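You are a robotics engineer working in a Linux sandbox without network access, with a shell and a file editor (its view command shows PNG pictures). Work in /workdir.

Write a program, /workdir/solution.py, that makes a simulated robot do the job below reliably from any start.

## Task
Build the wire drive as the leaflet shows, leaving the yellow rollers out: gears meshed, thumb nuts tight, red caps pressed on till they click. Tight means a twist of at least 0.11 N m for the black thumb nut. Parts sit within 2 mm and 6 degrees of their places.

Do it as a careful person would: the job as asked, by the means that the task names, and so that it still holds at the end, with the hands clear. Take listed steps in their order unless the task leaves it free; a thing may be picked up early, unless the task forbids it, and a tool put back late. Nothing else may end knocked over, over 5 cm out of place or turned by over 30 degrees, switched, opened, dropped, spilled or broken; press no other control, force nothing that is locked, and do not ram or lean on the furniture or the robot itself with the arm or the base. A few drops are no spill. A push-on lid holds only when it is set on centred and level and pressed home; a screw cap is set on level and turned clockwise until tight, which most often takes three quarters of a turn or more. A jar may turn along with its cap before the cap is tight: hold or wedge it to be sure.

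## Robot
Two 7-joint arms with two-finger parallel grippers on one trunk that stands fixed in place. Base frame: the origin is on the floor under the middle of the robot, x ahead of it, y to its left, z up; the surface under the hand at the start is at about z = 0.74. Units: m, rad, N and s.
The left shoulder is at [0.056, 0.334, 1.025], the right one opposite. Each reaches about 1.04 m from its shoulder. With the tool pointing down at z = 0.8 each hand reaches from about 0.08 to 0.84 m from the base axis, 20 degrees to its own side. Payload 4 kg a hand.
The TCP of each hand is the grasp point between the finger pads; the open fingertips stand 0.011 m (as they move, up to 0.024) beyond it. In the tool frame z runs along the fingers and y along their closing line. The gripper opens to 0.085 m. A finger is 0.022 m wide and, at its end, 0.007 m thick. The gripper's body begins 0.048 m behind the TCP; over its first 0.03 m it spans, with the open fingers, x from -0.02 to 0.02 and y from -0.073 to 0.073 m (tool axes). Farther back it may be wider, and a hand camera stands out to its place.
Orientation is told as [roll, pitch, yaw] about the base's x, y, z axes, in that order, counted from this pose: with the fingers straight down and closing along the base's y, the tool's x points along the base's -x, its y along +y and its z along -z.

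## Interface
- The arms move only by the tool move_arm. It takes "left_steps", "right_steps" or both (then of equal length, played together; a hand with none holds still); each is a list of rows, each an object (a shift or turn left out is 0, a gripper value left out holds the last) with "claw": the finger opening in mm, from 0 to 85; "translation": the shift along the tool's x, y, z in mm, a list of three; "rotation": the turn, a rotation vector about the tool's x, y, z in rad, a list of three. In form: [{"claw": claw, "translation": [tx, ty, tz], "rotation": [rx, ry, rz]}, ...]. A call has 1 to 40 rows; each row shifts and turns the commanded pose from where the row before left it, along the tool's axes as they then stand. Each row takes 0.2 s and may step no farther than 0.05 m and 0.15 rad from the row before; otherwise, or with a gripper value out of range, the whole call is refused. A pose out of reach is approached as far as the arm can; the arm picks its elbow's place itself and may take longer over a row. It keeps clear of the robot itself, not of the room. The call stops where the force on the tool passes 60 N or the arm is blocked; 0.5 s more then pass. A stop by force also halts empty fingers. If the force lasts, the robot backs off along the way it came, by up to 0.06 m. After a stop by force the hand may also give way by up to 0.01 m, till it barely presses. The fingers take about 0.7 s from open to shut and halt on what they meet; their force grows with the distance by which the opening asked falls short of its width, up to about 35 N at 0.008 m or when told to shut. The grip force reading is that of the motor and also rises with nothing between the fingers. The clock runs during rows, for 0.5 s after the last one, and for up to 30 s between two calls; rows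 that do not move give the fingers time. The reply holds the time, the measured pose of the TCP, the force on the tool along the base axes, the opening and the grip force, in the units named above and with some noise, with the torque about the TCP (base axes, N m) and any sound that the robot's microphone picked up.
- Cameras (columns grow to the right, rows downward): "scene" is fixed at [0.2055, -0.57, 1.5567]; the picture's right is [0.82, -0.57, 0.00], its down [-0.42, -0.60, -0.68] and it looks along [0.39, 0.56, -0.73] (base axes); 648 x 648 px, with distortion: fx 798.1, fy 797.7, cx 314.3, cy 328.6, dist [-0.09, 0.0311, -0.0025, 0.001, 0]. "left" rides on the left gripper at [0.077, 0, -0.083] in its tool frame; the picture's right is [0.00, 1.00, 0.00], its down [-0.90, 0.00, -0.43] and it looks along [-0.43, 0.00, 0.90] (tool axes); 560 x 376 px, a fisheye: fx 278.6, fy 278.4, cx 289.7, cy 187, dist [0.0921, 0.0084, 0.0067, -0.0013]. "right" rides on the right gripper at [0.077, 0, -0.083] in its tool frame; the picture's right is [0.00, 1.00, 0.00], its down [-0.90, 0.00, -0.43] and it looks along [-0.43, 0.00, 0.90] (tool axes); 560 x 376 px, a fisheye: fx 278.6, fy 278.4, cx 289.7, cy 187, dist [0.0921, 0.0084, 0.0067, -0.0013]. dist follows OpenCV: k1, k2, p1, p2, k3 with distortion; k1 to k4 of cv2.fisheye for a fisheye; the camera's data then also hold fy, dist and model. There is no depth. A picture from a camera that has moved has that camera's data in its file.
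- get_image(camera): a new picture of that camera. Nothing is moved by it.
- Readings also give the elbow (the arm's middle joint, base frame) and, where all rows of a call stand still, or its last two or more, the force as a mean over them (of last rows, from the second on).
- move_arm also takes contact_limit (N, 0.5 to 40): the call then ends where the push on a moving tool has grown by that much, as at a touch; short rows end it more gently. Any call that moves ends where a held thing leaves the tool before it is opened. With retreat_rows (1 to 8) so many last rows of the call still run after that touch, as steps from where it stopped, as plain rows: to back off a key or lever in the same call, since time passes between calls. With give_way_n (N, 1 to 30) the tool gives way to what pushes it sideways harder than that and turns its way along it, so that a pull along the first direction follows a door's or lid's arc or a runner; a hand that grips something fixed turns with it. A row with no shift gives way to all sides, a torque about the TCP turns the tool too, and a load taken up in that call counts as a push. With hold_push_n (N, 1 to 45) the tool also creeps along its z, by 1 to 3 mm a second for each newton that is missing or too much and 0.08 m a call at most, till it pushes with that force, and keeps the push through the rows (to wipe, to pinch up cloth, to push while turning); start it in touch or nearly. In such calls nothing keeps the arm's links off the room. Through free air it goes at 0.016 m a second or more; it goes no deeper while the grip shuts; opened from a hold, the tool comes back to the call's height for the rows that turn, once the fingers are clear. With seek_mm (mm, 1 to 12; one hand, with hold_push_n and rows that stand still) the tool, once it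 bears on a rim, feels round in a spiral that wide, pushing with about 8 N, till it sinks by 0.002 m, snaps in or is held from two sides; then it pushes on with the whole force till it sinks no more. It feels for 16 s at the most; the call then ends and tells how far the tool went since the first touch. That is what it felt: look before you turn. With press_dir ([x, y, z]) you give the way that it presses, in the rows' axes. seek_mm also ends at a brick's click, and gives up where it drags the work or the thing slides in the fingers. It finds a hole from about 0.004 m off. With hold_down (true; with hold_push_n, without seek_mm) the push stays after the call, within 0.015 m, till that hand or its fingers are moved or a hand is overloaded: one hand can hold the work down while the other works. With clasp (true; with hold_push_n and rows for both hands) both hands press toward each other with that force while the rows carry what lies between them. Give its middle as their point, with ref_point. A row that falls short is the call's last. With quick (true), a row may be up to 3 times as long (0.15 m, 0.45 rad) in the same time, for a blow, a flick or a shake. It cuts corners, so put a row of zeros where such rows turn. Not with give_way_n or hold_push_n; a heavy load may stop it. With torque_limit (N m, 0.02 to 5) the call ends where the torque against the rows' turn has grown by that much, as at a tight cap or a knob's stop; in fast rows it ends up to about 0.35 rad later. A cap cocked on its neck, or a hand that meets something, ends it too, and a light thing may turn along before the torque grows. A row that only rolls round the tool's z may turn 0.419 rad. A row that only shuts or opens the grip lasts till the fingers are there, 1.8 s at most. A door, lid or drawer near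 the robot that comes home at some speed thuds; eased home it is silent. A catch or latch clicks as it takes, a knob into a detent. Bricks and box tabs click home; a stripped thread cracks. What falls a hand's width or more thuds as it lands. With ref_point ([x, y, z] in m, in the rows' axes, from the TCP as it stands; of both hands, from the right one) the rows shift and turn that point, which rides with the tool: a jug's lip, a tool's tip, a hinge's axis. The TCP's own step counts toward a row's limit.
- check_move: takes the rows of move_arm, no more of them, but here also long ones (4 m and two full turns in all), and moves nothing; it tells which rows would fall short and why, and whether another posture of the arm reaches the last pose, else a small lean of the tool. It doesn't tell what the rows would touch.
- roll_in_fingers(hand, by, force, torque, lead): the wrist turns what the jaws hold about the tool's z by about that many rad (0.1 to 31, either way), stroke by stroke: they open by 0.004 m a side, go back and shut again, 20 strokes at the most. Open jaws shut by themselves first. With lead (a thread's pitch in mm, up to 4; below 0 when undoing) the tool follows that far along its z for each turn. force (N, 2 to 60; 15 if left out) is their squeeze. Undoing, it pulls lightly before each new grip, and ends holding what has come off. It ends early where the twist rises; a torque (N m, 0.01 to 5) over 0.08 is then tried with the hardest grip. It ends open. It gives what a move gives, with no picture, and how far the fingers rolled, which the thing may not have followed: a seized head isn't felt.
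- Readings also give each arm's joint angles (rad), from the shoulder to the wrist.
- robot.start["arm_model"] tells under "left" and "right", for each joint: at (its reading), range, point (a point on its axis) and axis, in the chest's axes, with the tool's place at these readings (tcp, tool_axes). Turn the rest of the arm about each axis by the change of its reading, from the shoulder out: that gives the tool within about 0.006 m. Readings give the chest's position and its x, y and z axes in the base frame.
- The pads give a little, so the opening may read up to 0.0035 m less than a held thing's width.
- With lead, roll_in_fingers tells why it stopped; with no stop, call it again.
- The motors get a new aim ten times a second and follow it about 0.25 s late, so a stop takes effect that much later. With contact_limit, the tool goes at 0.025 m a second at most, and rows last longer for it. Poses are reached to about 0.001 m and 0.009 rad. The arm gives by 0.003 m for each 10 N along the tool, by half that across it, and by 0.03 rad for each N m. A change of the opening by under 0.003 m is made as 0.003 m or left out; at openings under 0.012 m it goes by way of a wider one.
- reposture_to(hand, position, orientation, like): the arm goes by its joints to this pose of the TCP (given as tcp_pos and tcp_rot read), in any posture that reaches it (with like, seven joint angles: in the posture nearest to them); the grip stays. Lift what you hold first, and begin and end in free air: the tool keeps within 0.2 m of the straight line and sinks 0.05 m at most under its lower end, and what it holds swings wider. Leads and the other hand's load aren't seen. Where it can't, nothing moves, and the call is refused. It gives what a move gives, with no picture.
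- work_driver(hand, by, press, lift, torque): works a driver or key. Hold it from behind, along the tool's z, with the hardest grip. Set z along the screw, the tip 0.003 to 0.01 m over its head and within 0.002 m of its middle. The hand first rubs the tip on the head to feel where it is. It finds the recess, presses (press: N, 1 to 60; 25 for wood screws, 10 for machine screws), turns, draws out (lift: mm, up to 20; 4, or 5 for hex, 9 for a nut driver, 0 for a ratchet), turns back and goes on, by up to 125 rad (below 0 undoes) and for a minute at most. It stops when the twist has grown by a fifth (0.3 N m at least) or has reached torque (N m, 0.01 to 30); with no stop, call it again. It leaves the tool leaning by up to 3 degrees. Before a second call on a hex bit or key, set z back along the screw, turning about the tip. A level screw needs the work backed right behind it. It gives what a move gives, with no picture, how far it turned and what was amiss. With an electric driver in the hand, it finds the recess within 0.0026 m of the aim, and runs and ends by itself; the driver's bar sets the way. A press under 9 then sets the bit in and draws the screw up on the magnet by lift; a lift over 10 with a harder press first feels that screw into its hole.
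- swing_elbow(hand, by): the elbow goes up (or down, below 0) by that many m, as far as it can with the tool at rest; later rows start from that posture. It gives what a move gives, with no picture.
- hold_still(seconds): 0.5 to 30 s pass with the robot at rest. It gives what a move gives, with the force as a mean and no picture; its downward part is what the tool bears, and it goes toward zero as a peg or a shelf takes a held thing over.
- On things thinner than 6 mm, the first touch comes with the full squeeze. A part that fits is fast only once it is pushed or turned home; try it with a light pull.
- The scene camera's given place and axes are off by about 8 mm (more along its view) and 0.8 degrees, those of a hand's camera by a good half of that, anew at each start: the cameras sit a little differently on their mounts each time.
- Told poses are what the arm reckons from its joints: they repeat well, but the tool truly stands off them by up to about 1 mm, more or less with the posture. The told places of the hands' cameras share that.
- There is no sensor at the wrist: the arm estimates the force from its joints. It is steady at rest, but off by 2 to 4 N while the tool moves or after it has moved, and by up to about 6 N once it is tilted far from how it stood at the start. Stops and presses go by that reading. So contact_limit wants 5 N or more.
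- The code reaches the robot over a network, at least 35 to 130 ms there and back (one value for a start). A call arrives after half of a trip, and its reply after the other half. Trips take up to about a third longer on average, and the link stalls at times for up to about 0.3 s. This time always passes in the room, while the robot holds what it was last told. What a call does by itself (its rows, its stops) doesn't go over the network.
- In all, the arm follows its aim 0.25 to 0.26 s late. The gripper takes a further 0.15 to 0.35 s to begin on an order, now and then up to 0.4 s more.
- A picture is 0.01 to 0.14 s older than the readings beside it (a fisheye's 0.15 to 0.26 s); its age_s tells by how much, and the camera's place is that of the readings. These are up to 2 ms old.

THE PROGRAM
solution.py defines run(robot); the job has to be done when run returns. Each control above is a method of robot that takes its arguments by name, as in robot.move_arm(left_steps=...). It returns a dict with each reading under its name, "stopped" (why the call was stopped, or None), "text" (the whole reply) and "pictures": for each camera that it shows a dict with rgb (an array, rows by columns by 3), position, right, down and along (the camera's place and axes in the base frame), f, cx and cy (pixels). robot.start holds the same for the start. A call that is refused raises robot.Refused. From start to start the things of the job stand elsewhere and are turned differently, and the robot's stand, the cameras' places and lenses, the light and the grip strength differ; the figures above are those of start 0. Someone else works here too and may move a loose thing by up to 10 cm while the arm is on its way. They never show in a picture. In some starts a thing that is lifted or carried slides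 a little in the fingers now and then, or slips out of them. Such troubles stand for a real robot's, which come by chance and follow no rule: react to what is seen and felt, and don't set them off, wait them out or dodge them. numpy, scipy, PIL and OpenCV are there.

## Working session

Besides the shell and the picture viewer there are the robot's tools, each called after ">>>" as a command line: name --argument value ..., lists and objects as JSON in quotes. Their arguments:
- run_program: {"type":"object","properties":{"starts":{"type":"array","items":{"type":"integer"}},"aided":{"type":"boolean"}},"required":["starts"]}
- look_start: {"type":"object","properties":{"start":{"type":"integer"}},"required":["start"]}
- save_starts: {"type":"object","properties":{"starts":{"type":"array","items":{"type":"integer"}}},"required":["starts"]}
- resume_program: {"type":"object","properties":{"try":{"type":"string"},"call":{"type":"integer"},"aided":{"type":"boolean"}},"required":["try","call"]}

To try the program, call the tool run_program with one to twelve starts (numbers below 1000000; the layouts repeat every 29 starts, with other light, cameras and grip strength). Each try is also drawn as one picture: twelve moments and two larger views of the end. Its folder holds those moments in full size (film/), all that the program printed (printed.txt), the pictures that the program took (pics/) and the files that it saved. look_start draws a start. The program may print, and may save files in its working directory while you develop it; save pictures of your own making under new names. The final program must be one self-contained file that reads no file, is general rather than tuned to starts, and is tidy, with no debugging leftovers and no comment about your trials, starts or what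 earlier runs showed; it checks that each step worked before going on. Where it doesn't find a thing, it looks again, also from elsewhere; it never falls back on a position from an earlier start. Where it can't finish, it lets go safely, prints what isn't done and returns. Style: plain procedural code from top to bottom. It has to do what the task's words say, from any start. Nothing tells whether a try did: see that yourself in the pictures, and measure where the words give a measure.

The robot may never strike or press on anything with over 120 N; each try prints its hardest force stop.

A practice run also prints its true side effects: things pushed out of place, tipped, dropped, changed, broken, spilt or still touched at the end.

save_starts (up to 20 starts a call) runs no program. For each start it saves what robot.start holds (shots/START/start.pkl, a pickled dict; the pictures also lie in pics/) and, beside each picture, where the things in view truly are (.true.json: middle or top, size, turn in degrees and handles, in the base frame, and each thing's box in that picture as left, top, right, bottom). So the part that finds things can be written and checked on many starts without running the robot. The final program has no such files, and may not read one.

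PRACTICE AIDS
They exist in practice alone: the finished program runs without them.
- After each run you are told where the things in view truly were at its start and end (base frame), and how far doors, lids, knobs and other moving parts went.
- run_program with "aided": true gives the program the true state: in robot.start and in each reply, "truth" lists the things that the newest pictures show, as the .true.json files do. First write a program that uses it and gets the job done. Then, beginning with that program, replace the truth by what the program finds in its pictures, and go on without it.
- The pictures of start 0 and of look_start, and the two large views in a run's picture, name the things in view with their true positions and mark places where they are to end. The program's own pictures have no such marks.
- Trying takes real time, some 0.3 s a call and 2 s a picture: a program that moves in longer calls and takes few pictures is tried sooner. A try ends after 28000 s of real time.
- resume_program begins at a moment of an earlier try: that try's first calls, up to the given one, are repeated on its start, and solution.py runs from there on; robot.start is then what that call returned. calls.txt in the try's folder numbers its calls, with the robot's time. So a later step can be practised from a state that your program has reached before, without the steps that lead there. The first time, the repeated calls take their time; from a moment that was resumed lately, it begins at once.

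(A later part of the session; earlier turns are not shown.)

```bash
cd /workdir; ls runs/003_start0 runs/003_start0/pics; head -c 5500 runs/003_start0/printed.txt | tail -c 3000; cat runs/003_start0/calls.txt | cut -c1-200 | head
```

```text
runs/003_start0:
calls.txt
film
film.png
log.pkl
pics
printed.txt
solution.py

runs/003_start0/pics:
000_left.json
000_left.png
000_right.json
000_right.png
000_scene.json
000_scene.png
003_right.json
003_right.png
005_right.json
005_right.png
008_right.json
008_right.png
010_right.json
010_right.png
012_right.json
012_right.png
015_right.json
015_right.png
017_right.json
017_right.png
019_right.json
019_right.png
022_right.json
022_right.png
49, 0.4931, 1.402]
right_tcp_pos: [0.433, -0.1531, 1.0727]
right_tcp_rot: [0.002, 0.0, 0.0]
right_ft_force: [0.3, -0.9, -0.9]
right_ft_torque: [0.06, 0.09, 0.05]
right_grip_width: 0.0852
right_grip_force: 0.0
right_joint angles: [-0.093, 0.33, -0.747, 1.468, 0.222, 1.431, 2.484]
right_elbow: [0.1911, -0.3489, 1.4241]
left joints allow a turn about the tool's z of: [0.698, -6.283]
chest position: [0.0, -0.0002, 1.0247]
chest axes: [[1.0, 0.0, 0.0], [0.0, 1.0, 0.0001], [0.0, -0.0001, 1.0]] []
asked [0.45 0.4  1.08] [0, 0, 0] real 0.6342480182647705
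clock: 3.0
left_tcp_pos: [0.4495, 0.4004, 1.08]
left_tcp_rot: [0.0, 0.0, 0.0]
left_ft_force: [0.2, -0.9, -0.9]
left_ft_torque: [-0.01, -0.1, -0.08]
left_grip_width: 0.0852
left_grip_force: 0.0
left_joint angles: [-1.014, 0.469, -1.299, 1.492, 0.452, 1.52, 2.862]
left_elbow: [0.1491, 0.492, 1.4031]
right_tcp_pos: [0.5797, 0.0008, 0.9998]
right_tcp_rot: [0.0, 0.003, 0.0]
right_ft_force: [-0.4, -1.7, 0.0]
right_ft_torque: [0.07, -0.13, -0.06]
right_grip_width: 0.0852
right_grip_force: 0.2
right_joint angles: [0.36, 0.869, -0.618, 0.777, 0.457, 1.597, 2.365]
right_elbow: [0.361, -0.2241, 1.2991]
right joints allow a turn about the tool's z of: [5.934, -0.698]
chest position: [0.0, -0.0001, 1.0247]
chest axes: [[1.0, 0.0, 0.0], [0.0, 1.0, 0.0], [0.0, 0.0, 1.0]] []
asked [0.58 0.   1.  ] [0, 0, 0] real 0.893277645111084
PIC taken dict_keys(['stopped', 'text', 'taken', 'truth', 'pictures'])
clock: 4.2
left_tcp_pos: [0.4495, 0.4004, 1.08]
left_tcp_rot: [-0.002, 0.0, 0.0]
left_ft_force: [0.2, -1.3, -0.7]
left_ft_torque: [0.03, -0.1, -0.08]
left_grip_width: 0.0852
left_grip_force: 0.1
left_joint angles: [-1.012, 0.471, -1.299, 1.491, 0.452, 1.52, 2.862]
left_elbow: [0.15, 0.4929, 1.4031]
right_tcp_pos: [0.5604, -0.0013, 0.9]
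right_tcp_rot: [0.0, 0.0, 0.0]
right_ft_force: [-0.6, 1.6, 1.0]
right_ft_torque: [-0.42, 0.07, -0.28]
right_grip_width: 0.0852
right_grip_force: 0.2
right_joint angles: [0.312, 0.885, -0.607, 1.098, 0.478, 1.288, 2.272]
right_elbow: [0.37, -0.237, 1.294]
right joints allow a turn about the tool's z of: [6.109, -0.873]
chest position: [0.0, -0.0001, 1.0247]
chest axes: [[1.0, 0.0, 0.0], [0.0, 1.0, 0.0], [0.0, 0.0, 1.0]] []
asked [0.56 0.   0.9 ] [0, 0, 0] real 0.5789320468902588
PIC taken dict_keys(['stopped', 'text', 'taken', 'truth', 'pictures'])
clock: 5.3
left_tcp_pos: [0.4495, 0.4004, 1.0801]
left_tcp_rot: [-0.002, 0.0, 0.0]
left_ft_force: [-0.1, -1.2, -0.6]
left_ft_torque: [0.0, -0.14, -0.07]
left_grip_width: 0.0852
left_grip_force: 0.1
left_joint angles: [-1.012, 0.471, -1.299, 1.491, 0.452, 1.52, 2.862]
left_elbow: [0.15, 0.4929, 1.4031]
right_tcp_pos: [0.52, 0.0009, 0.8607]
right_tcp_rot: [0.0, -0.001, 0.0]
right_ft_force: [-0.7, -0.7, -0.9]
right_ft_torque: [-0.08, 0.02, -0.09]
right_grip_width: 0.0852
right_grip_force: 0.1
right_joint angles: [0.319, 0.857, -0.599, 1.304, 0.494, 1.124, 2.175]
right_elbow: [0.3621, -0.2369, 1.303]
right joints allow a turn about the tool's z of: [6.101 1.2 s move_arm
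2 3.0 s move_arm
3 3.1 s get_image
4 4.2 s move_arm
5 4.3 s get_image
6 5.3 s move_arm
7 5.4 s get_image
8 7.0 s move_arm
9 7.0 s get_image
10 10.2 s move_arm
```

```bash
cd /workdir; cat > mont.py <<'E'
import sys,cv2,numpy as np
def mont(files,out,cols=2,scale=1.0,crop=None,label=True):
    ims=[]
    for f in files:
        im=cv2.imread(f) if isinstance(f,str) else f
        if crop: im=im[crop[1]:crop[3],crop[0]:crop[2]]
        im=cv2.resize(im,None,fx=scale,fy=scale,interpolation=cv2.INTER_CUBIC if scale>1 else cv2.INTER_AREA)
        if label and isinstance(f,str): cv2.putText(im,f.split('/')[-1][:-4],(3,15),0,0.5,(255,255,0),1)
        ims.append(im)
    H=max(i.shape[0] for i in ims);W=max(i.shape[1] for i in ims)
    ims=[np.pad(i,((0,H-i.shape[0]),(0,W-i.shape[1]),(0,0))) for i in ims]
    while len(ims)%cols: ims.append(np.zeros_like(ims[0]))
    cv2.imwrite(out,np.vstack([np.hstack(ims[i:i+cols]) for i in range(0,len(ims),cols)]))
if __name__=='__main__':
    crop=None if sys.argv[4]=='-' else list(map(int,sys.argv[4].split(',')))
    mont(sys.argv[5:],sys.argv[1],int(sys.argv[2]),float(sys.argv[3]),crop)
E
P=runs/003_start0/pics; python3 mont.py v/a.png 2 1.7 - $P/005_right.png $P/008_right.png $P/010_right.png $P/012_right.png;  python3 mont.py v/b.png 2 1.7 - $P/015_right.png $P/017_right.png $P/019_right.png $P/022_right.png; head -c 2600 runs/003_start0/printed.txt | tail -c 900
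```

```text
7.0, 'tilt': 0, 'foot_top_z': [0.74, 0.766]}, {'name': 'red axle cap', 'centre': [0.422, -0.081, 0.746], 'size': [0.023, 0.023, 0.012], 'yaw': -156.0, 'tilt': 0, 'foot_top_z': [0.74, 0.752]}, {'name': 'grooved yellow roller', 'centre': [0.475, -0.27, 0.746], 'size': [0.036, 0.036, 0.012], 'yaw': -90.0, 'tilt': 0, 'foot_top_z': [0.74, 0.752]}, {'name': 'grooved yellow roller', 'centre': [0.543, -0.27, 0.746], 'size': [0.036, 0.036, 0.012], 'yaw': -90.0, 'tilt': 0, 'foot_top_z': [0.74, 0.752]}]
['Refused', 'start']
clock: 1.2
left_tcp_pos: [0.4497, 0.4003, 1.0805]
left_tcp_rot: [-0.005, 0.0, 0.0]
left_ft_force: [0.3, -0.8, -0.6]
left_ft_torque: [0.11, -0.13, 0.07]
left_grip_width: 0.0852
left_grip_force: 0.0
left_joint angles: [-1.016, 0.471, -1.3, 1.489, 0.449, 1.52, 2.866]
left_elbow: [0.149, 0.4931, 1.402]
right_tcp_pos: [0.433, -0.1531, 1.0727]
right_tcp_rot: [0.002, 0.0, 0.0]
right_ft
```

View /workdir/v/a.png

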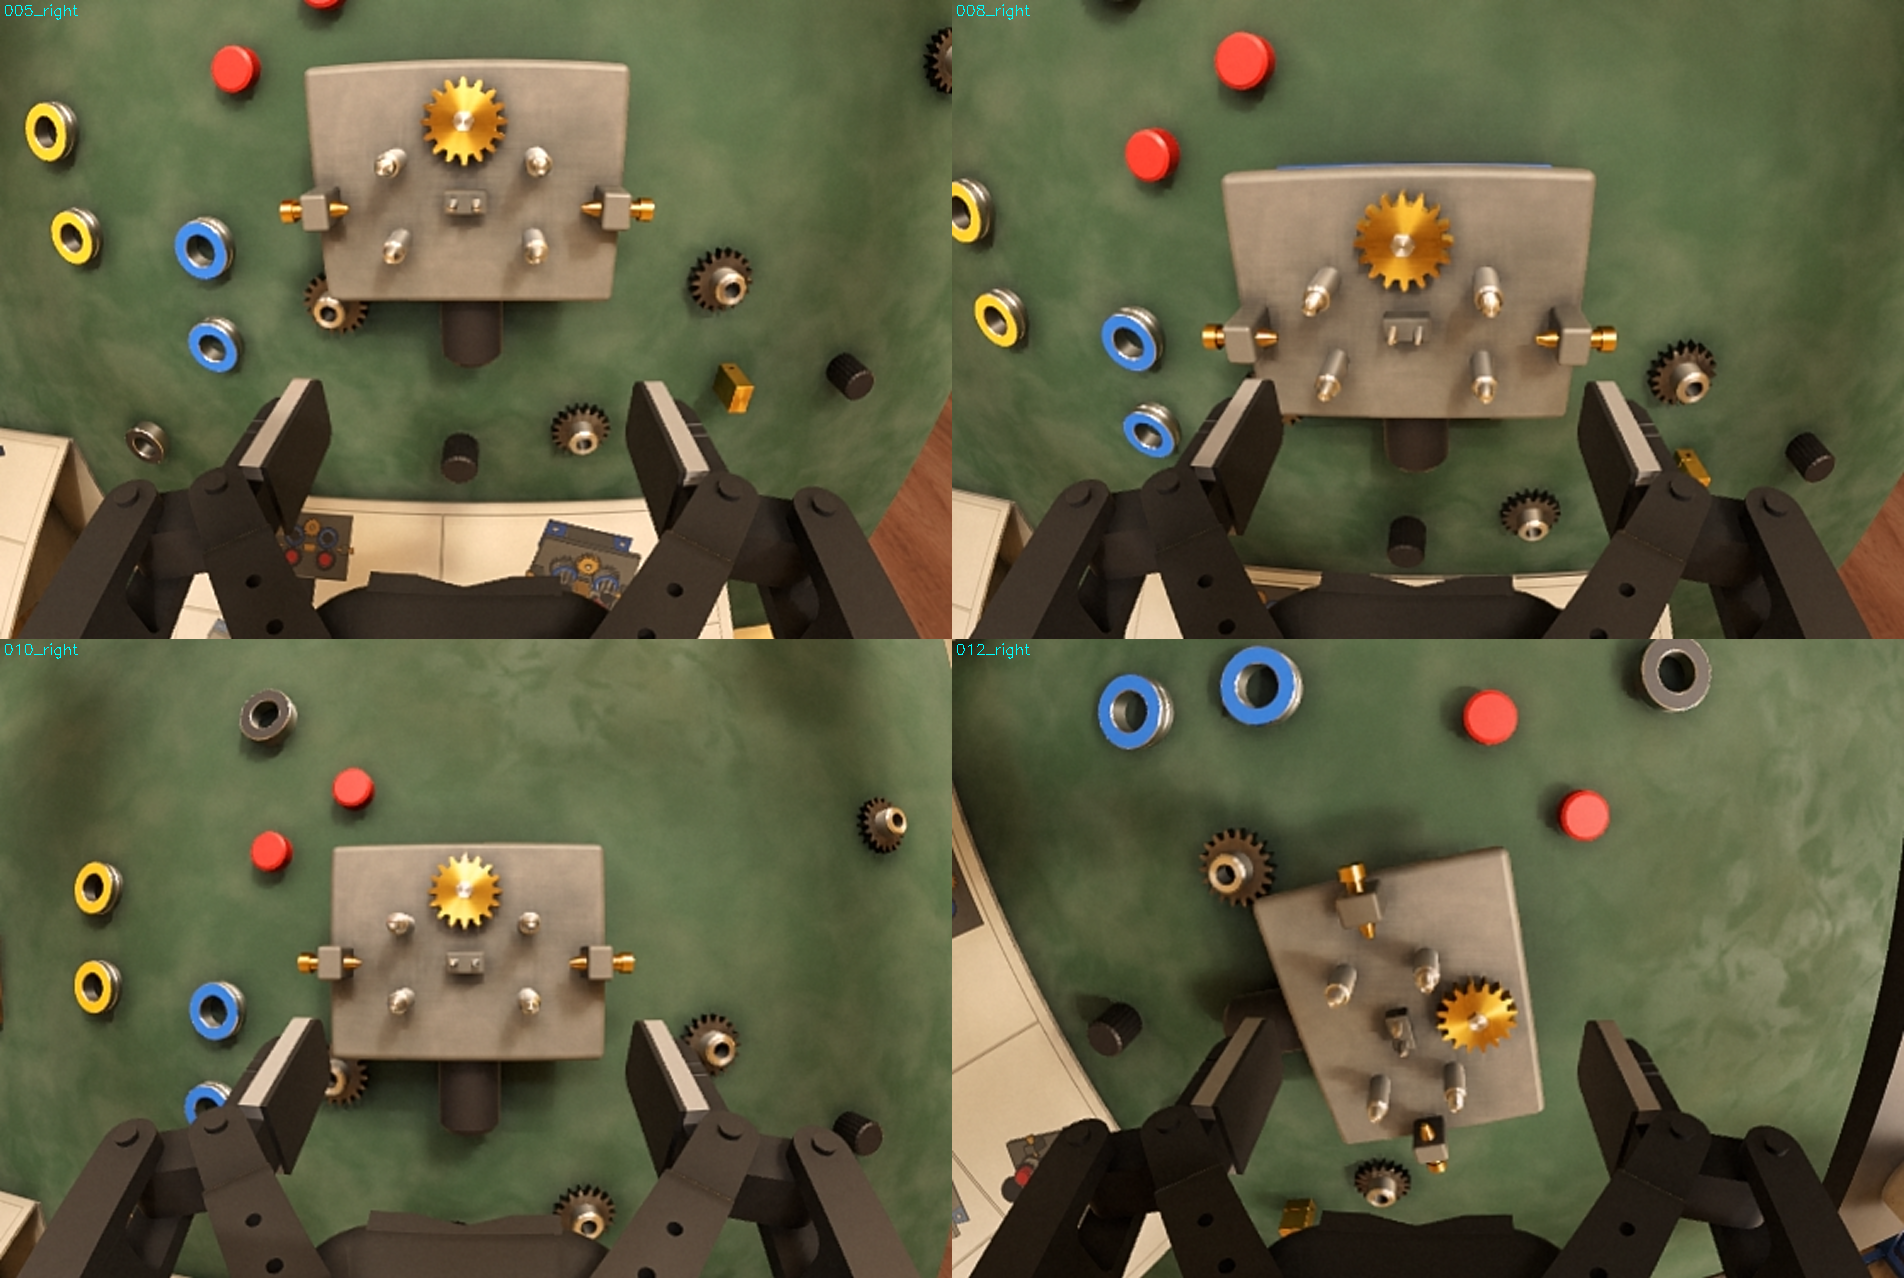

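View /workdir/v/b.png

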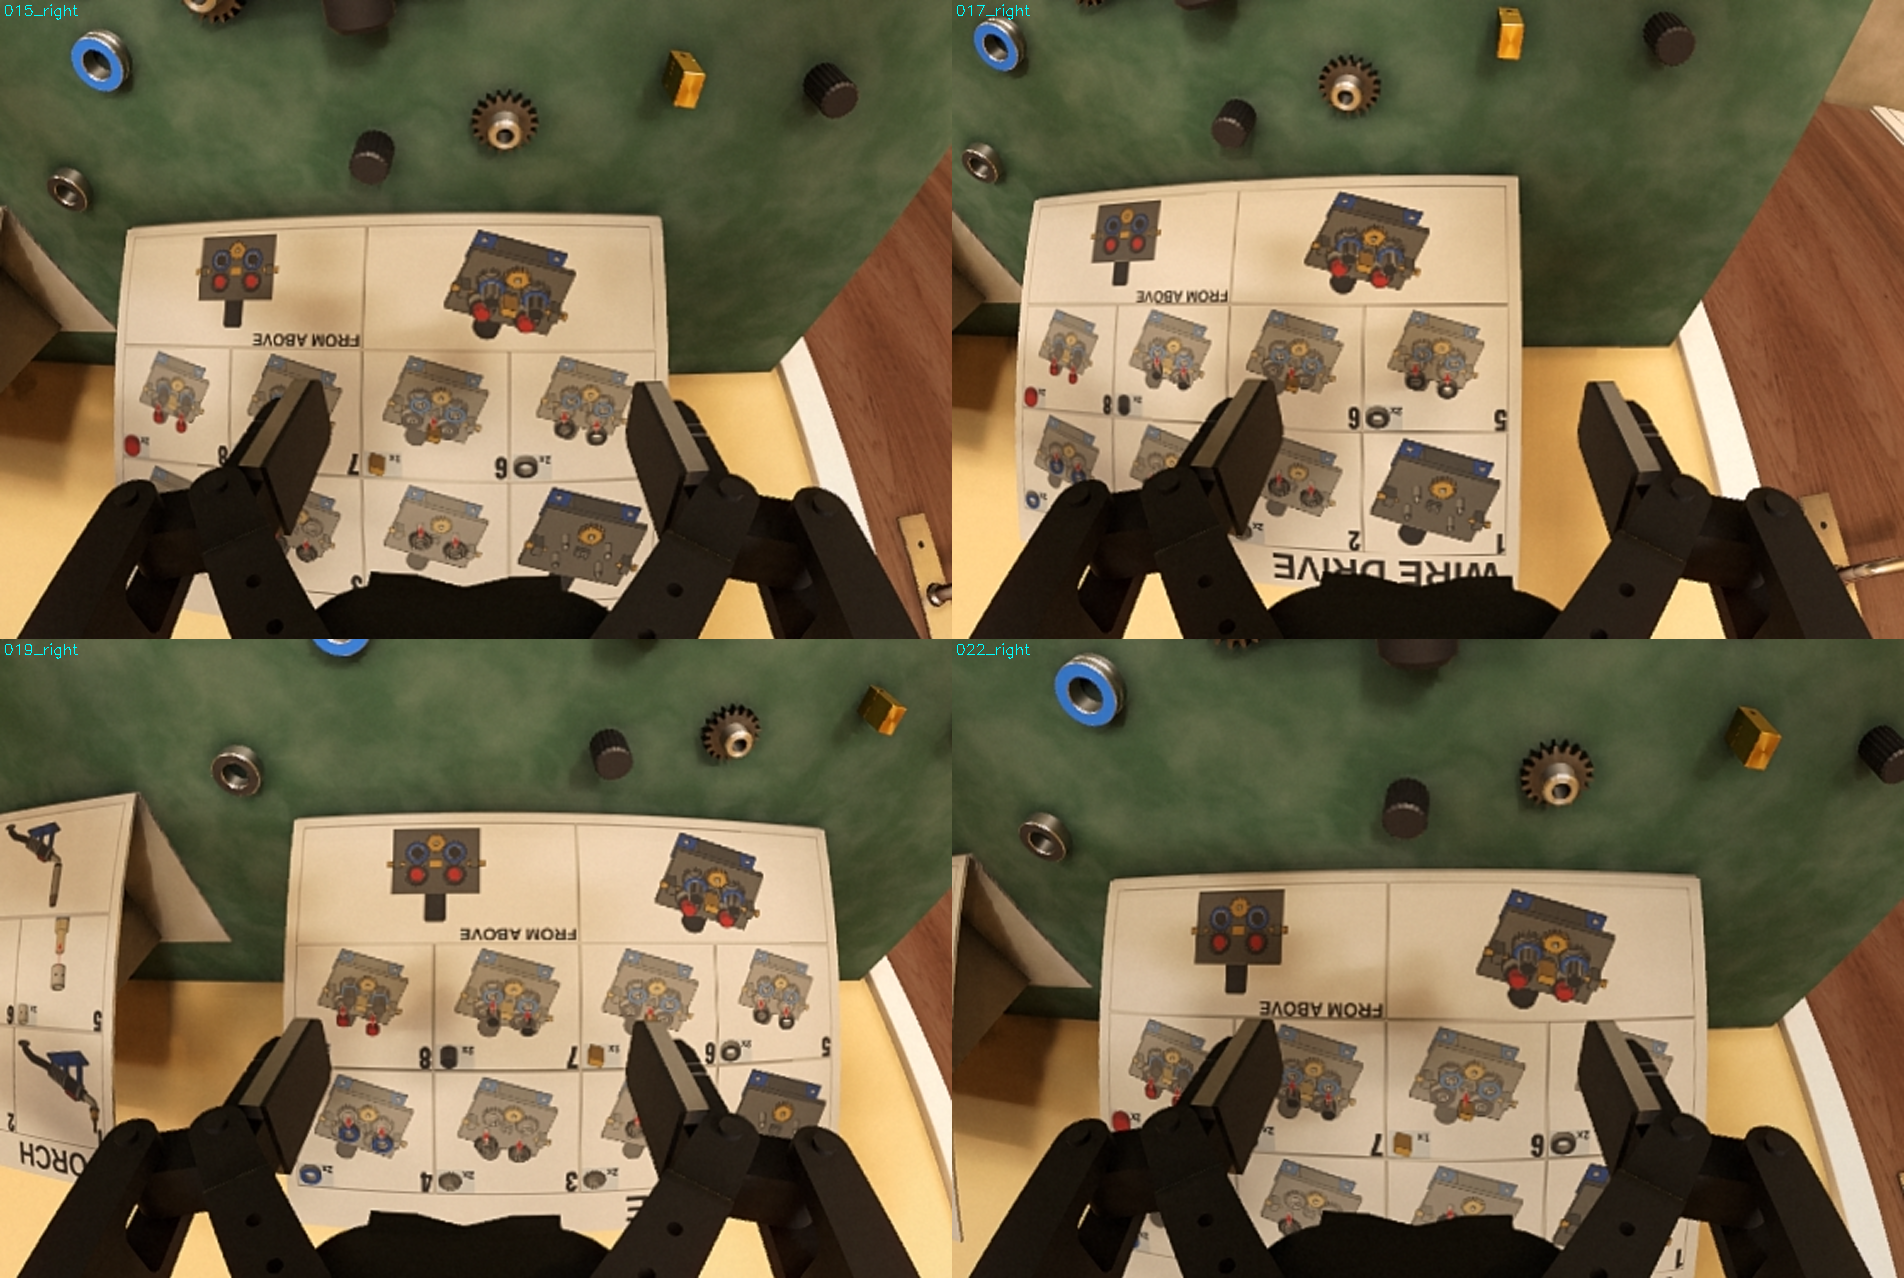

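```bash
cd /workdir; cat > cam.py <<'E'
import numpy as np,cv2,json
def load(path):
    p=json.load(open(path+'.json'))
    for k in ['position','right','down','along','dist']: p[k]=np.array(p[k],float)
    p['rgb']=cv2.imread(path+'.png')[:,:,::-1].copy()
    return p
def axes(p):
    R=np.array([p['right'],p['down'],p['along']]).T
    u,s,vt=np.linalg.svd(R);return u@vt
def proj(p,X):
    c=(np.asarray(X,float)-p['position'])@axes(p)
    r=np.hypot(c[...,0],c[...,1])+1e-12;t=np.arctan2(r,c[...,2]);k=p['dist'];t2=t*t
    d=t*(1+t2*(k[0]+t2*(k[1]+t2*(k[2]+t2*k[3]))))/r
    return np.stack([p['cx']+p['f']*d*c[...,0],p['cy']+p['fy']*d*c[...,1]],-1)
def ray(p,uv):
    uv=np.asarray(uv,float);x=(uv[...,0]-p['cx'])/p['f'];y=(uv[...,1]-p['cy'])/p['fy']
    d=np.hypot(x,y)+1e-12;t=d.copy();k=p['dist']
    for _ in range(15):
        t2=t*t;t=d/(1+t2*(k[0]+t2*(k[1]+t2*(k[2]+t2*k[3]))))
    return np.stack([np.sin(t)*x/d,np.sin(t)*y/d,np.cos(t)],-1)@axes(p).T
def tri(obs):
    A=np.zeros((3,3));b=np.zeros(3)
    for p,uv in obs:
        d=ray(p,uv);M=np.eye(3)-np.outer(d,d);A+=M;b+=M@p['position']
    X=np.linalg.solve(A,b)
    return X,[float(np.linalg.norm(proj(p,X)-uv).round(1)) for p,uv in obs]
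def ortho(p,c,half,z,res):
    n=int(2*half/res);g=(np.arange(n)-(n-1)/2)*res
    X=np.stack(np.broadcast_arrays(c[0]+g[:,None],c[1]+g[None,:],z),-1)
    uv=proj(p,X).astype(np.float32)
    return cv2.remap(p['rgb'],uv[...,0],uv[...,1],cv2.INTER_CUBIC)
E
python3 -c "
from cam import *
P=[load('runs/003_start0/pics/%03d_right'%i) for i in (5,8,10,12)]
def T(n,pts): print(n,*tri([(p,np.array([(u%952+.5)/1.7-.5,(v%639+.5)/1.7-.5])) for p,(u,v) in zip(P,pts)]))
T('pinion',[(463,121),(1402,244),(464,889),(1478,1022)])
T('c1',[(305,68),(1222,176),(333,847),(1507,848)])
T('c2',[(629,65),(1595,172),(603,845),(1543,1110)])
T('c3',[(612,299),(1565,417),(604,1058),(1347,1143)])
T('tip1',[(384,166),(1312,308),(395,924),(1426,982)])
T('tip2',[(542,163),(1494,308),(534,923),(1455,1106)])
T('tip3',[(392,256),(1323,396),(397,1006),(1335,1000)])
T('tip4',[(538,257),(1486,397),(533,1006),(1375,1116)])
"
```

```text
pinion [ 0.48854299 -0.01226853  0.79080827] [1.2, 1.9, 4.8, 5.9]
c1 [ 0.46443529 -0.07867493  0.77890905] [0.4, 0.9, 4.2, 6.0]
c2 [0.46458585 0.05520561 0.77809335] [0.9, 1.2, 4.6, 4.9]
c3 [0.56998236 0.05597639 0.77687055] [1.5, 0.6, 3.9, 3.1]
tip1 [ 0.50475222 -0.04141314  0.80497609] [1.0, 0.3, 4.3, 5.9]
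tip2 [0.50465882 0.01786417 0.80525811] [1.3, 0.4, 4.5, 6.0]
tip3 [ 0.53996615 -0.04127896  0.80469429] [1.5, 1.2, 4.0, 5.0]
tip4 [0.54054945 0.01732634 0.80364538] [1.1, 0.8, 4.8, 4.5]
```

```bash
cd /workdir; cat > base.py <<'E'
import numpy as np, pickle, time
from scipy.spatial.transform import Rotation as Rot
R0=np.diag([-1.,1,-1])
def rot(rpy): return Rot.from_euler('xyz',rpy).as_matrix()@R0
S={}
LOG=[]
def note(r):
    S.update({k:v for k,v in r.items() if k!='pictures'})
    return r
def brief(h,r):
    print(h,r['clock'],r[h+'_tcp_pos'],r[h+'_tcp_rot'],'F',r[h+'_ft_force'],'T',r[h+'_ft_torque'],'w',r[h+'_grip_width'],r[h+'_grip_force'],r['stopped'],{k:v for k,v in r.items() if not k.startswith(('left_','right_','chest','left j','right j')) and k not in('text','clock','stopped','pictures','truth')})
def go(robot,h,p,rpy,claw=None,step=0.04,**kw):
    p=np.array(p,float)
    p0=np.array(S[h+'_tcp_pos']);Ra=rot(S[h+'_tcp_rot']);Rb=rot(rpy)
    w=Rot.from_matrix(Ra.T@Rb).as_rotvec()
    n=int(max(1,np.ceil(np.linalg.norm(p-p0)/step),np.ceil(np.linalg.norm(w)/0.14)))
    rows=[];R=Ra
    for i in range(n):
        row={'translation':list(R.T@(np.array(p)-p0)/n*1000),'rotation':list(w/n)}
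        if claw is not None: row['claw']=claw
        rows.append(row);R=R@Rot.from_rotvec(w/n).as_matrix()
    r=note(robot.move_arm(**{h+'_steps':rows},**kw))
    print('asked',p.round(4),np.round(rpy,3),end=' -> ');brief(h,r)
    return r
def pic(robot,h):
    r=robot.get_image(camera=h)
    LOG.append((h,dict(S),r['pictures'][h]))
    return r['pictures'][h]
def view(robot,h,target,yaw,pitch,dist,up=0.0):
    R=rot([0,pitch,yaw])
    a=np.radians(25.5)-up
    d=R@np.array([-np.sin(a),0,np.cos(a)])
    p=np.array(target)-d*dist-R@np.array([0.077,0,-0.083])
    return p,[0,pitch,yaw]
E
cat base.py > solution.py; cat >> solution.py <<'E'
def run(robot):
    note(robot.start)
    go(robot,'left',np.array([0.45,0.45,1.08]),[0,0,0])
    h='right'
    go(robot,h,[0.52,-0.01,0.92],[0,0,0])
    C=[0.52,-0.011,0.79]
    for yaw in [0,0.8,1.57,2.4,3.14,2.0,1.0,0,-0.8,-1.57,-2.2]:
        for pitch,dist,up in [(0,0.125,0.2),(-0.6,0.105,0.45),(-0.9,0.14,0.42)]:
            if yaw in (2.0,1.0) and pitch: continue
            if abs(yaw)>2 and pitch<-0.7: continue
            p,rpy=view(robot,h,C,yaw,pitch,dist,up)
            p[2]=max(p[2],0.835)
            go(robot,h,p,rpy); note(robot.hold_still(seconds=0.5)); pic(robot,h)
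        go(robot,h,[0.52,-0.01,0.88],[0,0,yaw])
    pickle.dump(LOG,open('log.pkl','wb'))
E
```

```text
(no output)
```

>>> run_program --starts '[0]'

```text
start 0: the program ran to its end; ended at 102 s after 91 calls; force stops 0; side effects: none; picture: runs/004_start0/film.png
truly, at the start (base frame, m): drive gear middle [0.686, 0.061, 0.75], turned -128.0 degrees; grooved blue roller middle [0.556, -0.17, 0.746], turned -15.0 degrees; drive gear middle [0.593, -0.091, 0.75], turned -74.0 degrees; grooved blue roller middle [0.622, -0.179, 0.746], turned 104.0 degrees; drive gear middle [0.578, 0.137, 0.75], turned 112.0 degrees; plain black roller middle [0.714, -0.274, 0.746], turned 148.0 degrees; drive gear middle [0.431, 0.276, 0.75], turned -129.0 degrees; plain black roller middle [0.368, -0.142, 0.746], turned 18.0 degrees; brass wire guide middle [0.648, 0.157, 0.754], turned -2.0 degrees; black thumb nut middle [0.643, 0.252, 0.753], turned 19.0 degrees; red axle cap middle [0.458, -0.132, 0.746], turned 65.0 degrees; black thumb nut middle [0.704, -0.02, 0.753], turned -7.0 degrees; red axle cap middle [0.422, -0.081, 0.746], turned -156.0 degrees; grooved yellow roller middle [0.475, -0.27, 0.746], turned -90.0 degrees; grooved yellow roller middle [0.543, -0.27, 0.746], turned -90.0 degrees
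truly, at the end (base frame, m): drive gear middle [0.686, 0.061, 0.75], turned -128.0 degrees; grooved blue roller middle [0.556, -0.17, 0.746], turned -15.0 degrees; drive gear middle [0.593, -0.091, 0.75], turned -74.0 degrees; grooved blue roller middle [0.622, -0.179, 0.746], turned 104.0 degrees; drive gear middle [0.578, 0.137, 0.75], turned 112.0 degrees; plain black roller middle [0.714, -0.274, 0.746], turned 148.0 degrees; drive gear middle [0.431, 0.276, 0.75], turned -129.0 degrees; plain black roller middle [0.368, -0.142, 0.746], turned 18.0 degrees; brass wire guide middle [0.648, 0.157, 0.754], turned -2.0 degrees; black thumb nut middle [0.643, 0.252, 0.753], turned 19.0 degrees; red axle cap middle [0.458, -0.132, 0.746], turned 65.0 degrees; black thumb nut middle [0.704, -0.02, 0.753], turned -7.0 degrees; red axle cap middle [0.422, -0.081, 0.746], turned -156.0 degrees; grooved yellow roller middle [0.543, -0.27, 0.746], turned -90.0 degrees; grooved yellow roller middle [0.475, -0.27, 0.746], turned -90.0 degrees; wire drive leaflet middle [0.856, -0.035, 0.873], turned -90.0 degrees
] [0.007, -0.606, -0.009] F [-1.1, -0.8, -3.1] T [0.11, -0.25, -0.03] w 0.0852 0.1 None {}
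asked [ 0.5211 -0.011   0.883 ] [ 0.  -0.9  0. ] -> right 68.7 [0.5209, -0.0111, 0.884] [-0.001, -0.9, 0.005] F [0.4, 0.3, -1.7] T [0.03, -0.16, -0.12] w 0.0852 0.0 None {}
asked [ 0.52 -0.01  0.88] [0 0 0] -> right 72.2 [0.5195, -0.0102, 0.88] [-0.005, -0.003, 0.002] F [0.6, -0.5, -0.4] T [-0.2, 0.16, 0.05] w 0.0852 0.0 None {}
asked [ 0.5525 -0.0445  0.835 ] [ 0.   0.  -0.8] -> right 74.0 [0.5533, -0.0441, 0.8343] [-0.003, 0.003, -0.803] F [0.9, 0.1, -0.5] T [-0.21, 0.23, -0.01] w 0.0852 0.1 None {}
asked [ 0.5559 -0.048   0.8519] [ 0.  -0.6 -0.8] -> right 76.8 [0.5558, -0.048, 0.8519] [0.005, -0.6, -0.805] F [0.0, -1.4, -1.5] T [-0.19, -0.03, 0.08] w 0.0852 0.2 None {}
asked [ 0.5207 -0.0118  0.883 ] [ 0.  -0.9 -0.8] -> right 80.0 [0.5212, -0.0121, 0.8828] [0.0, -0.899, -0.801] F [0.0, -1.1, -2.7] T [-0.11, -0.25, 0.15] w 0.0852 0.1 None {}
asked [ 0.52 -0.01  0.88] [ 0.   0.  -0.8] -> right 83.1 [0.5196, -0.0098, 0.8803] [-0.002, 0.005, -0.801] F [1.4, -0.5, -0.6] T [-0.09, 0.19, -0.05] w 0.0852 0.1 None {}
asked [ 0.52   -0.0577  0.835 ] [ 0.    0.   -1.57] -> right 84.9 [0.5206, -0.0577, 0.8352] [0.005, -0.004, -1.569] F [0.4, 0.3, 1.4] T [-0.28, 0.18, -0.19] w 0.0852 0.0 None {}
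asked [ 0.52   -0.0626  0.8519] [ 0.   -0.6  -1.57] -> right 87.7 [0.5203, -0.0627, 0.8518] [0.004, -0.601, -1.573] F [1.6, 1.6, -0.1] T [-0.42, 0.19, -0.14] w 0.0852 0.1 None {}
asked [ 0.52   -0.0121  0.883 ] [ 0.   -0.9  -1.57] -> right 91.0 [0.52, -0.0162, 0.8809] [-0.004, -0.871, -1.569] F [1.1, 1.9, -1.7] T [-0.59, 0.22, -0.25] w 0.0852 0.0 None {'right hand out of reach, approached as far as the arm can': 'row 3 (row 3: joint 6 at its end (1 is at the shoulder); short by 0.006 m and 0.035 rad)'}
asked [ 0.52 -0.01  0.88] [ 0.    0.   -1.57] -> right 94.3 [0.5193, -0.01, 0.8799] [0.002, 0.002, -1.571] F [0.2, -0.6, -1.5] T [-0.18, 0.12, -0.04] w 0.0852 0.0 None {}
asked [ 0.4925 -0.0487  0.835 ] [ 0.   0.  -2.2] -> right 96.2 [0.4928, -0.0499, 0.8339] [-0.002, -0.005, -2.197] F [0.5, 0.3, -1.9] T [-0.3, 0.16, -0.08] w 0.0852 0.0 None {}
asked [ 0.4897 -0.0527  0.8519] [ 0.  -0.6 -2.2] -> right 98.9 [0.4896, -0.0527, 0.8523] [0.01, -0.595, -2.206] F [1.3, -0.3, -1.4] T [-0.46, 0.25, -0.27] w 0.0852 0.0 None {}
asked [ 0.52 -0.01  0.88] [ 0.   0.  -2.2] -> right 101.7 [0.5201, -0.0096, 0.8796] [-0.005, -0.005, -2.201] F [0.1, -0.2, -0.6] T [-0.04, 0.04, -0.03] w 0.0852 0.0 None {}
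```

```bash
cd /workdir; cut -c1-150 runs/004_start0/printed.txt | head -26; grep -c reach runs/004_start0/printed.txt; python3 -c "
import pickle,numpy as np,cv2
from cam import *
from mont import mont
L=pickle.load(open('runs/004_start0/log.pkl','rb'))
print(len(L))
ims=[]
for i,(h,S,p) in enumerate(L):
    u,v=proj(p,[0.52,-0.011,0.79]).astype(int)
    im=cv2.getRectSubPix(p['rgb'],(240,170),(float(u),float(v)))[:,:,::-1].copy()
    cv2.putText(im,str(i),(2,12),0,0.4,(255,255,0));ims.append(im)
mont([ims[i] for i in (1,2,6,7)],'v/a.png',2,3.8)
mont([ims[i] for i in (8,10,12,0)],'v/b.png',2,3.8)
"
```

```text
asked [0.45 0.45 1.08] [0 0 0] -> left 1.4 [0.4499, 0.4506, 1.0798] [-0.005, -0.002, 0.0] F [-0.2, -1.1, -1.7] T [0.1, -0.08, -0.12] w 0.0852 0.0 None
asked [ 0.52 -0.01  0.92] [0 0 0] -> right 3.2 [0.5198, -0.0093, 0.9199] [-0.001, 0.002, 0.0] F [-0.3, -0.5, -1.1] T [-0.04, -0.04, -0.09] w 0.0852 0.
asked [ 0.5667 -0.011   0.835 ] [0 0 0] -> right 4.4 [0.567, -0.0113, 0.8351] [0.002, 0.002, 0.0] F [1.2, 0.7, 1.2] T [-0.28, 0.28, -0.06] w 0.0852 0.
asked [ 0.5716 -0.011   0.8519] [ 0.  -0.6  0. ] -> right 7.2 [0.5718, -0.0114, 0.8519] [-0.002, -0.6, 0.003] F [0.6, 0.6, -2.9] T [-0.09, -0.13, -0.0
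asked [ 0.5211 -0.011   0.883 ] [ 0.  -0.9  0. ] -> right 10.1 [0.5204, -0.0108, 0.883] [0.004, -0.9, 0.0] F [-0.9, -0.6, -2.0] T [0.0, -0.15, 0.11] w
asked [ 0.52 -0.01  0.88] [0 0 0] -> right 14.3 [0.5203, -0.01, 0.8803] [0.0, -0.002, 0.002] F [0.1, -0.7, -2.2] T [0.01, 0.11, -0.09] w 0.0852 0.1 No
asked [0.5525 0.0225 0.835 ] [0.  0.  0.8] -> right 16.1 [0.5526, 0.0226, 0.8347] [0.004, 0.001, 0.796] F [0.9, -2.2, 0.2] T [0.11, 0.22, -0.04] w 0.0
asked [0.5559 0.026  0.8519] [ 0.  -0.6  0.8] -> right 19.0 [0.5549, 0.026, 0.8523] [0.004, -0.597, 0.801] F [-0.3, -1.5, -2.6] T [0.2, -0.02, -0.09] 
asked [ 0.5207 -0.0102  0.883 ] [ 0.  -0.9  0.8] -> right 22.4 [0.5211, -0.0094, 0.8831] [-0.01, -0.899, 0.81] F [-0.8, 0.0, -1.0] T [0.18, 0.0, -0.08
asked [ 0.52 -0.01  0.88] [0.  0.  0.8] -> right 27.1 [0.52, -0.0103, 0.88] [0.002, -0.002, 0.796] F [0.5, -0.1, 0.3] T [0.05, 0.2, -0.02] w 0.0852 0.
asked [0.52   0.0357 0.835 ] [0.   0.   1.57] -> right 28.8 [0.5199, 0.0362, 0.8348] [0.005, 0.004, 1.572] F [-2.1, -0.8, 0.7] T [-0.05, -0.18, -0.02]
asked [0.52   0.0406 0.8519] [ 0.   -0.6   1.57] -> right 31.6 [0.5195, 0.0406, 0.8529] [-0.006, -0.597, 1.578] F [-1.6, -3.0, -1.5] T [0.44, -0.06, -
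asked [ 0.52   -0.0099  0.883 ] [ 0.   -0.9   1.57] -> right 34.0 [0.5195, -0.0096, 0.8825] [0.003, -0.906, 1.565] F [-1.4, -0.4, -0.9] T [0.1, 0.16, 
asked [ 0.52 -0.01  0.88] [0.   0.   1.57] -> right 37.3 [0.5199, -0.0099, 0.8806] [0.0, 0.003, 1.567] F [0.3, -1.8, -0.2] T [0.14, 0.07, -0.09] w 0.0
asked [0.4856 0.0205 0.835 ] [0.  0.  2.4] -> right 39.1 [0.4847, 0.0203, 0.8344] [0.002, 0.0, 2.403] F [-0.8, -0.5, -1.0] T [-0.04, -0.08, -0.14] w 0
asked [0.482  0.0238 0.8519] [ 0.  -0.6  2.4] -> right 42.0 [0.4823, 0.024, 0.8516] [-0.004, -0.597, 2.403] F [0.8, -0.8, -1.0] T [-0.12, 0.32, 0.08] 
asked [ 0.52 -0.01  0.88] [0.  0.  2.4] -> right 44.8 [0.5196, -0.0094, 0.8798] [0.0, -0.003, 2.396] F [0.1, 0.9, 0.9] T [-0.34, 0.0, -0.09] w 0.0852 
asked [ 0.4733 -0.0109  0.835 ] [0.   0.   3.14] -> right 46.6 [0.4739, -0.0119, 0.8348] [-0.002, -0.002, -3.142] F [-0.3, -0.4, 0.3] T [-0.24, 0.05, 
asked [ 0.4684 -0.0109  0.8519] [ 0.   -0.6   3.14] -> right 49.4 [0.468, -0.0108, 0.8523] [-0.002, -0.592, -3.136] F [0.7, 0.3, 0.2] T [-0.23, 0.15, 
asked [ 0.52 -0.01  0.88] [0.   0.   3.14] -> right 52.2 [0.5206, -0.0101, 0.8794] [0.002, -0.007, 3.135] F [-1.5, 0.7, 1.1] T [-0.31, -0.12, -0.06] w
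asked [0.5006 0.0314 0.835 ] [0. 0. 2.] -> right 54.6 [0.5005, 0.0318, 0.8364] [0.002, 0.0, 2.003] F [2.2, -1.2, 0.3] T [-0.04, 0.31, 0.0] w 0.0852 0.
asked [ 0.52 -0.01  0.88] [0. 0. 2.] -> right 56.8 [0.5186, -0.0108, 0.8797] [-0.002, -0.003, 1.997] F [1.2, 0.6, -0.1] T [-0.1, 0.26, -0.17] w 0.0852
asked [0.5452 0.0283 0.835 ] [0. 0. 1.] -> right 59.0 [0.5465, 0.0291, 0.8349] [0.0, 0.0, 0.996] F [1.2, -0.9, 0.7] T [-0.12, 0.22, -0.04] w 0.0852 0.
asked [ 0.52 -0.01  0.88] [0. 0. 1.] -> right 61.1 [0.5191, -0.0107, 0.88] [0.0, -0.004, 1.0] F [-0.2, 0.7, -0.4] T [-0.16, 0.09, 0.1] w 0.0852 0.1 No
asked [ 0.5667 -0.011   0.835 ] [0 0 0] -> right 63.3 [0.5667, -0.011, 0.8356] [-0.005, 0.005, -0.002] F [-1.4, 2.1, -1.7] T [-0.48, -0.11, -0.12] w 0
asked [ 0.5716 -0.011   0.8519] [ 0.  -0.6  0. ] -> right 66.2 [0.5719, -0.011, 0.8516] [0.007, -0.606, -0.009] F [-1.1, -0.8, -3.1] T [0.11, -0.25, -
1
26
```

View /workdir/v/a.png

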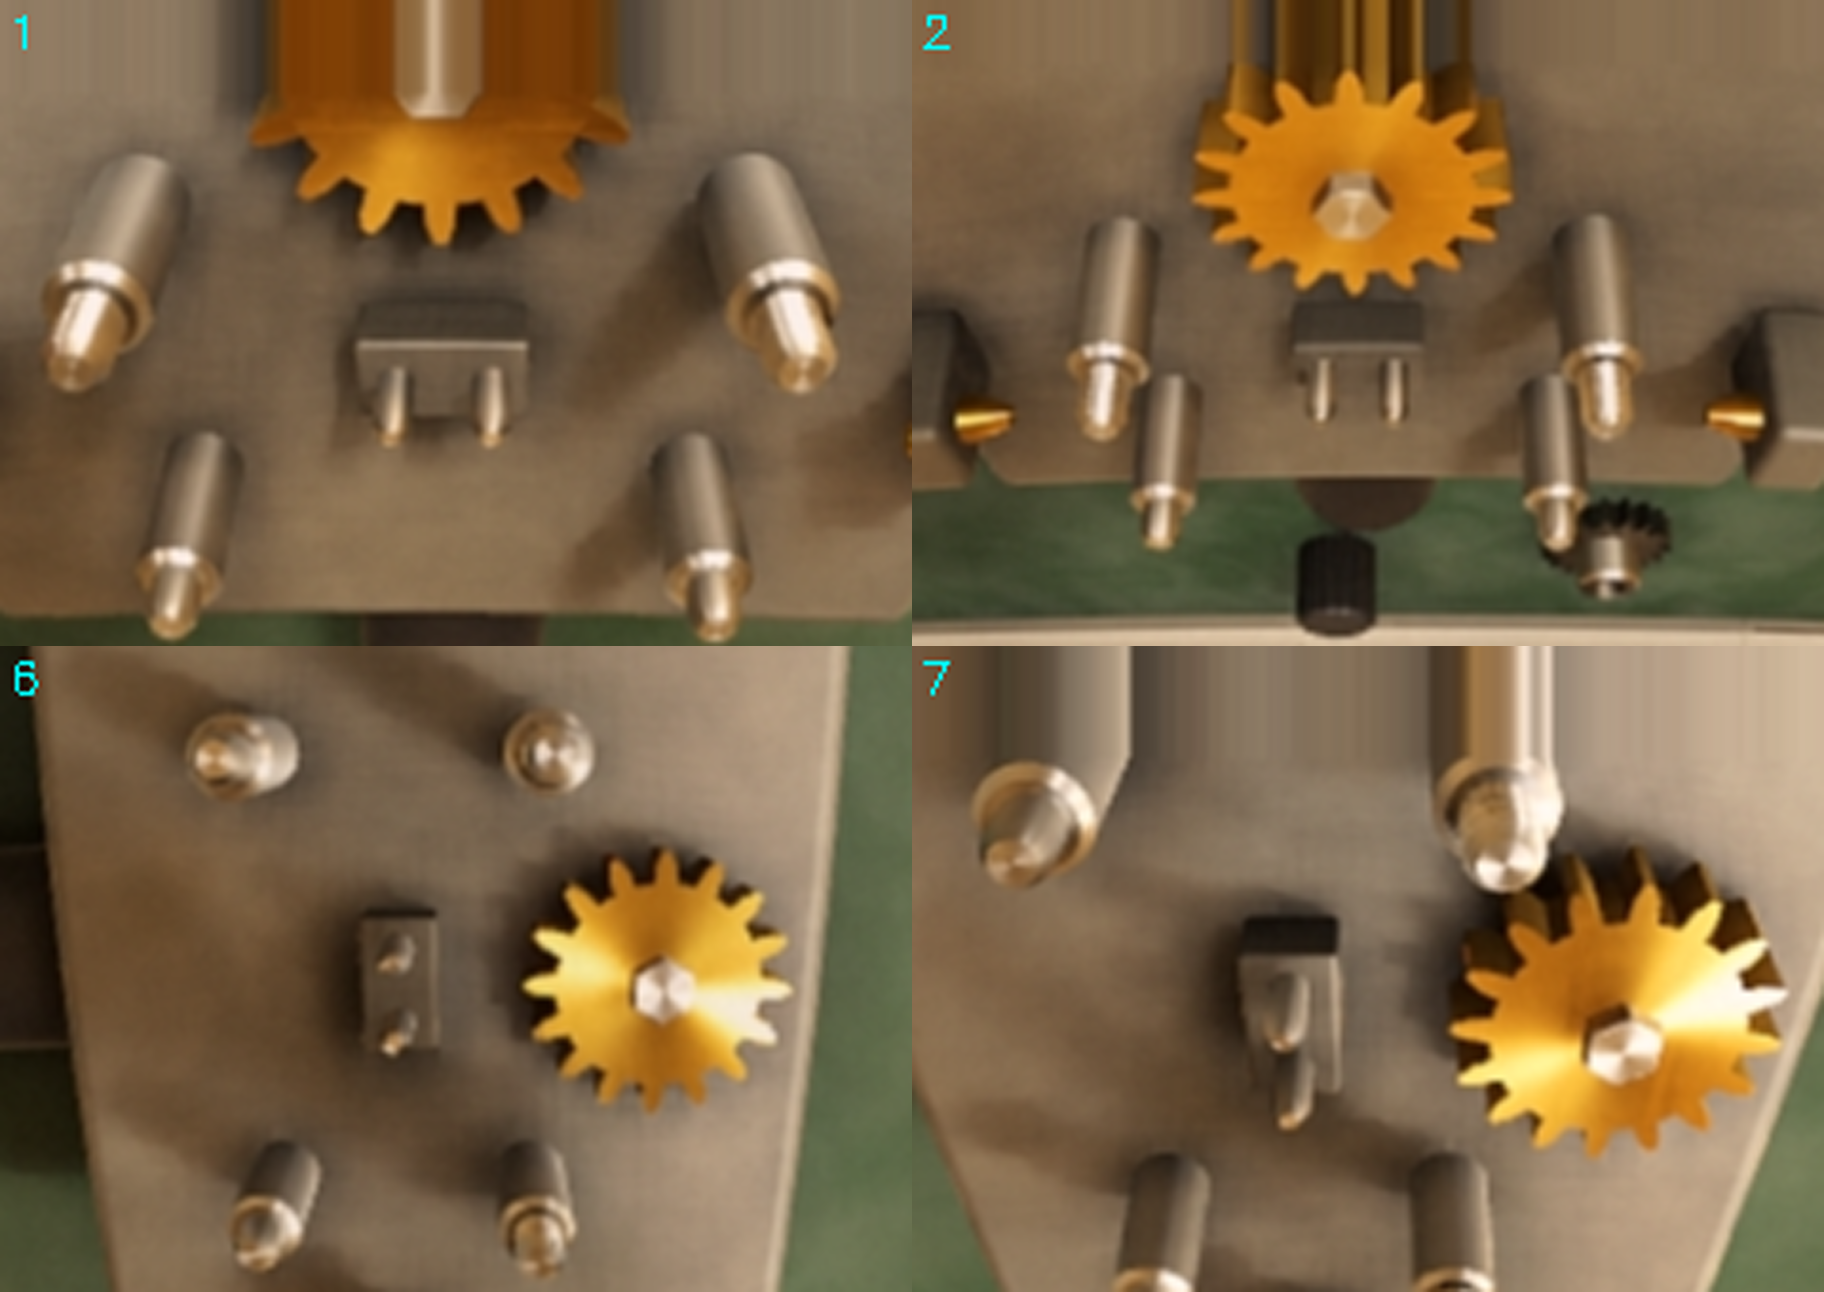

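```bash
cd /workdir; cat > ba0.py <<'E'
import pickle,numpy as np,cv2
from cam import *
from mont import mont
from scipy.optimize import least_squares
from scipy.spatial.transform import Rotation as Rot
L=pickle.load(open('runs/004_start0/log.pkl','rb'))
print(L[0][2].keys(), L[0][2]['position'],L[0][2]['right'])
sift=cv2.SIFT_create(contrastThreshold=0.01)
def corr(p,x):
    R=axes(p);q=dict(p);q['position']=p['position']+R@x[:3];R2=R@Rot.from_rotvec(x[3:6]).as_matrix()
    q['right'],q['down'],q['along']=R2.T;return q
# table-plane texture matches
res=0.0006;half=0.2;C=[0.52,-0.011]
F=[]
for h,S,p in L:
    o=ortho(p,C,half,0.74,res).astype(float)
    g=(o[...,1]>o[...,0]*1.08)&(o[...,1]>o[...,2]*1.08)
    g=cv2.erode(g.astype(np.uint8),np.ones((21,21)))
    gr=o[...,1];gr=np.clip(128+6*(cv2.GaussianBlur(gr,(0,0),1.2)-cv2.GaussianBlur(gr,(0,0),12)),0,255).astype(np.uint8)
    F.append((gr,g))
mont([cv2.cvtColor(F[i][0]*F[i][1],cv2.COLOR_GRAY2BGR) for i in (0,3,6)],'v/a.png',3,0.9)
mont([L[0][2]['rgb'][20:150,210:380,::-1].copy()],'v/b.png',1,1)
cv2.imwrite('v/b.png',cv2.resize(L[6][2]['rgb'][70:190,290:420,::-1],None,fx=8,fy=8,interpolation=cv2.INTER_NEAREST))
E
python3 ba0.py
```

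```text
dict_keys(['position', 'right', 'down', 'along', 'f', 'cx', 'cy', 'fy', 'dist', 'model', 'age_s', 'rgb']) [ 0.489  -0.0108  0.9185] [-1.4e-03  1.0e+00  7.0e-04]
```

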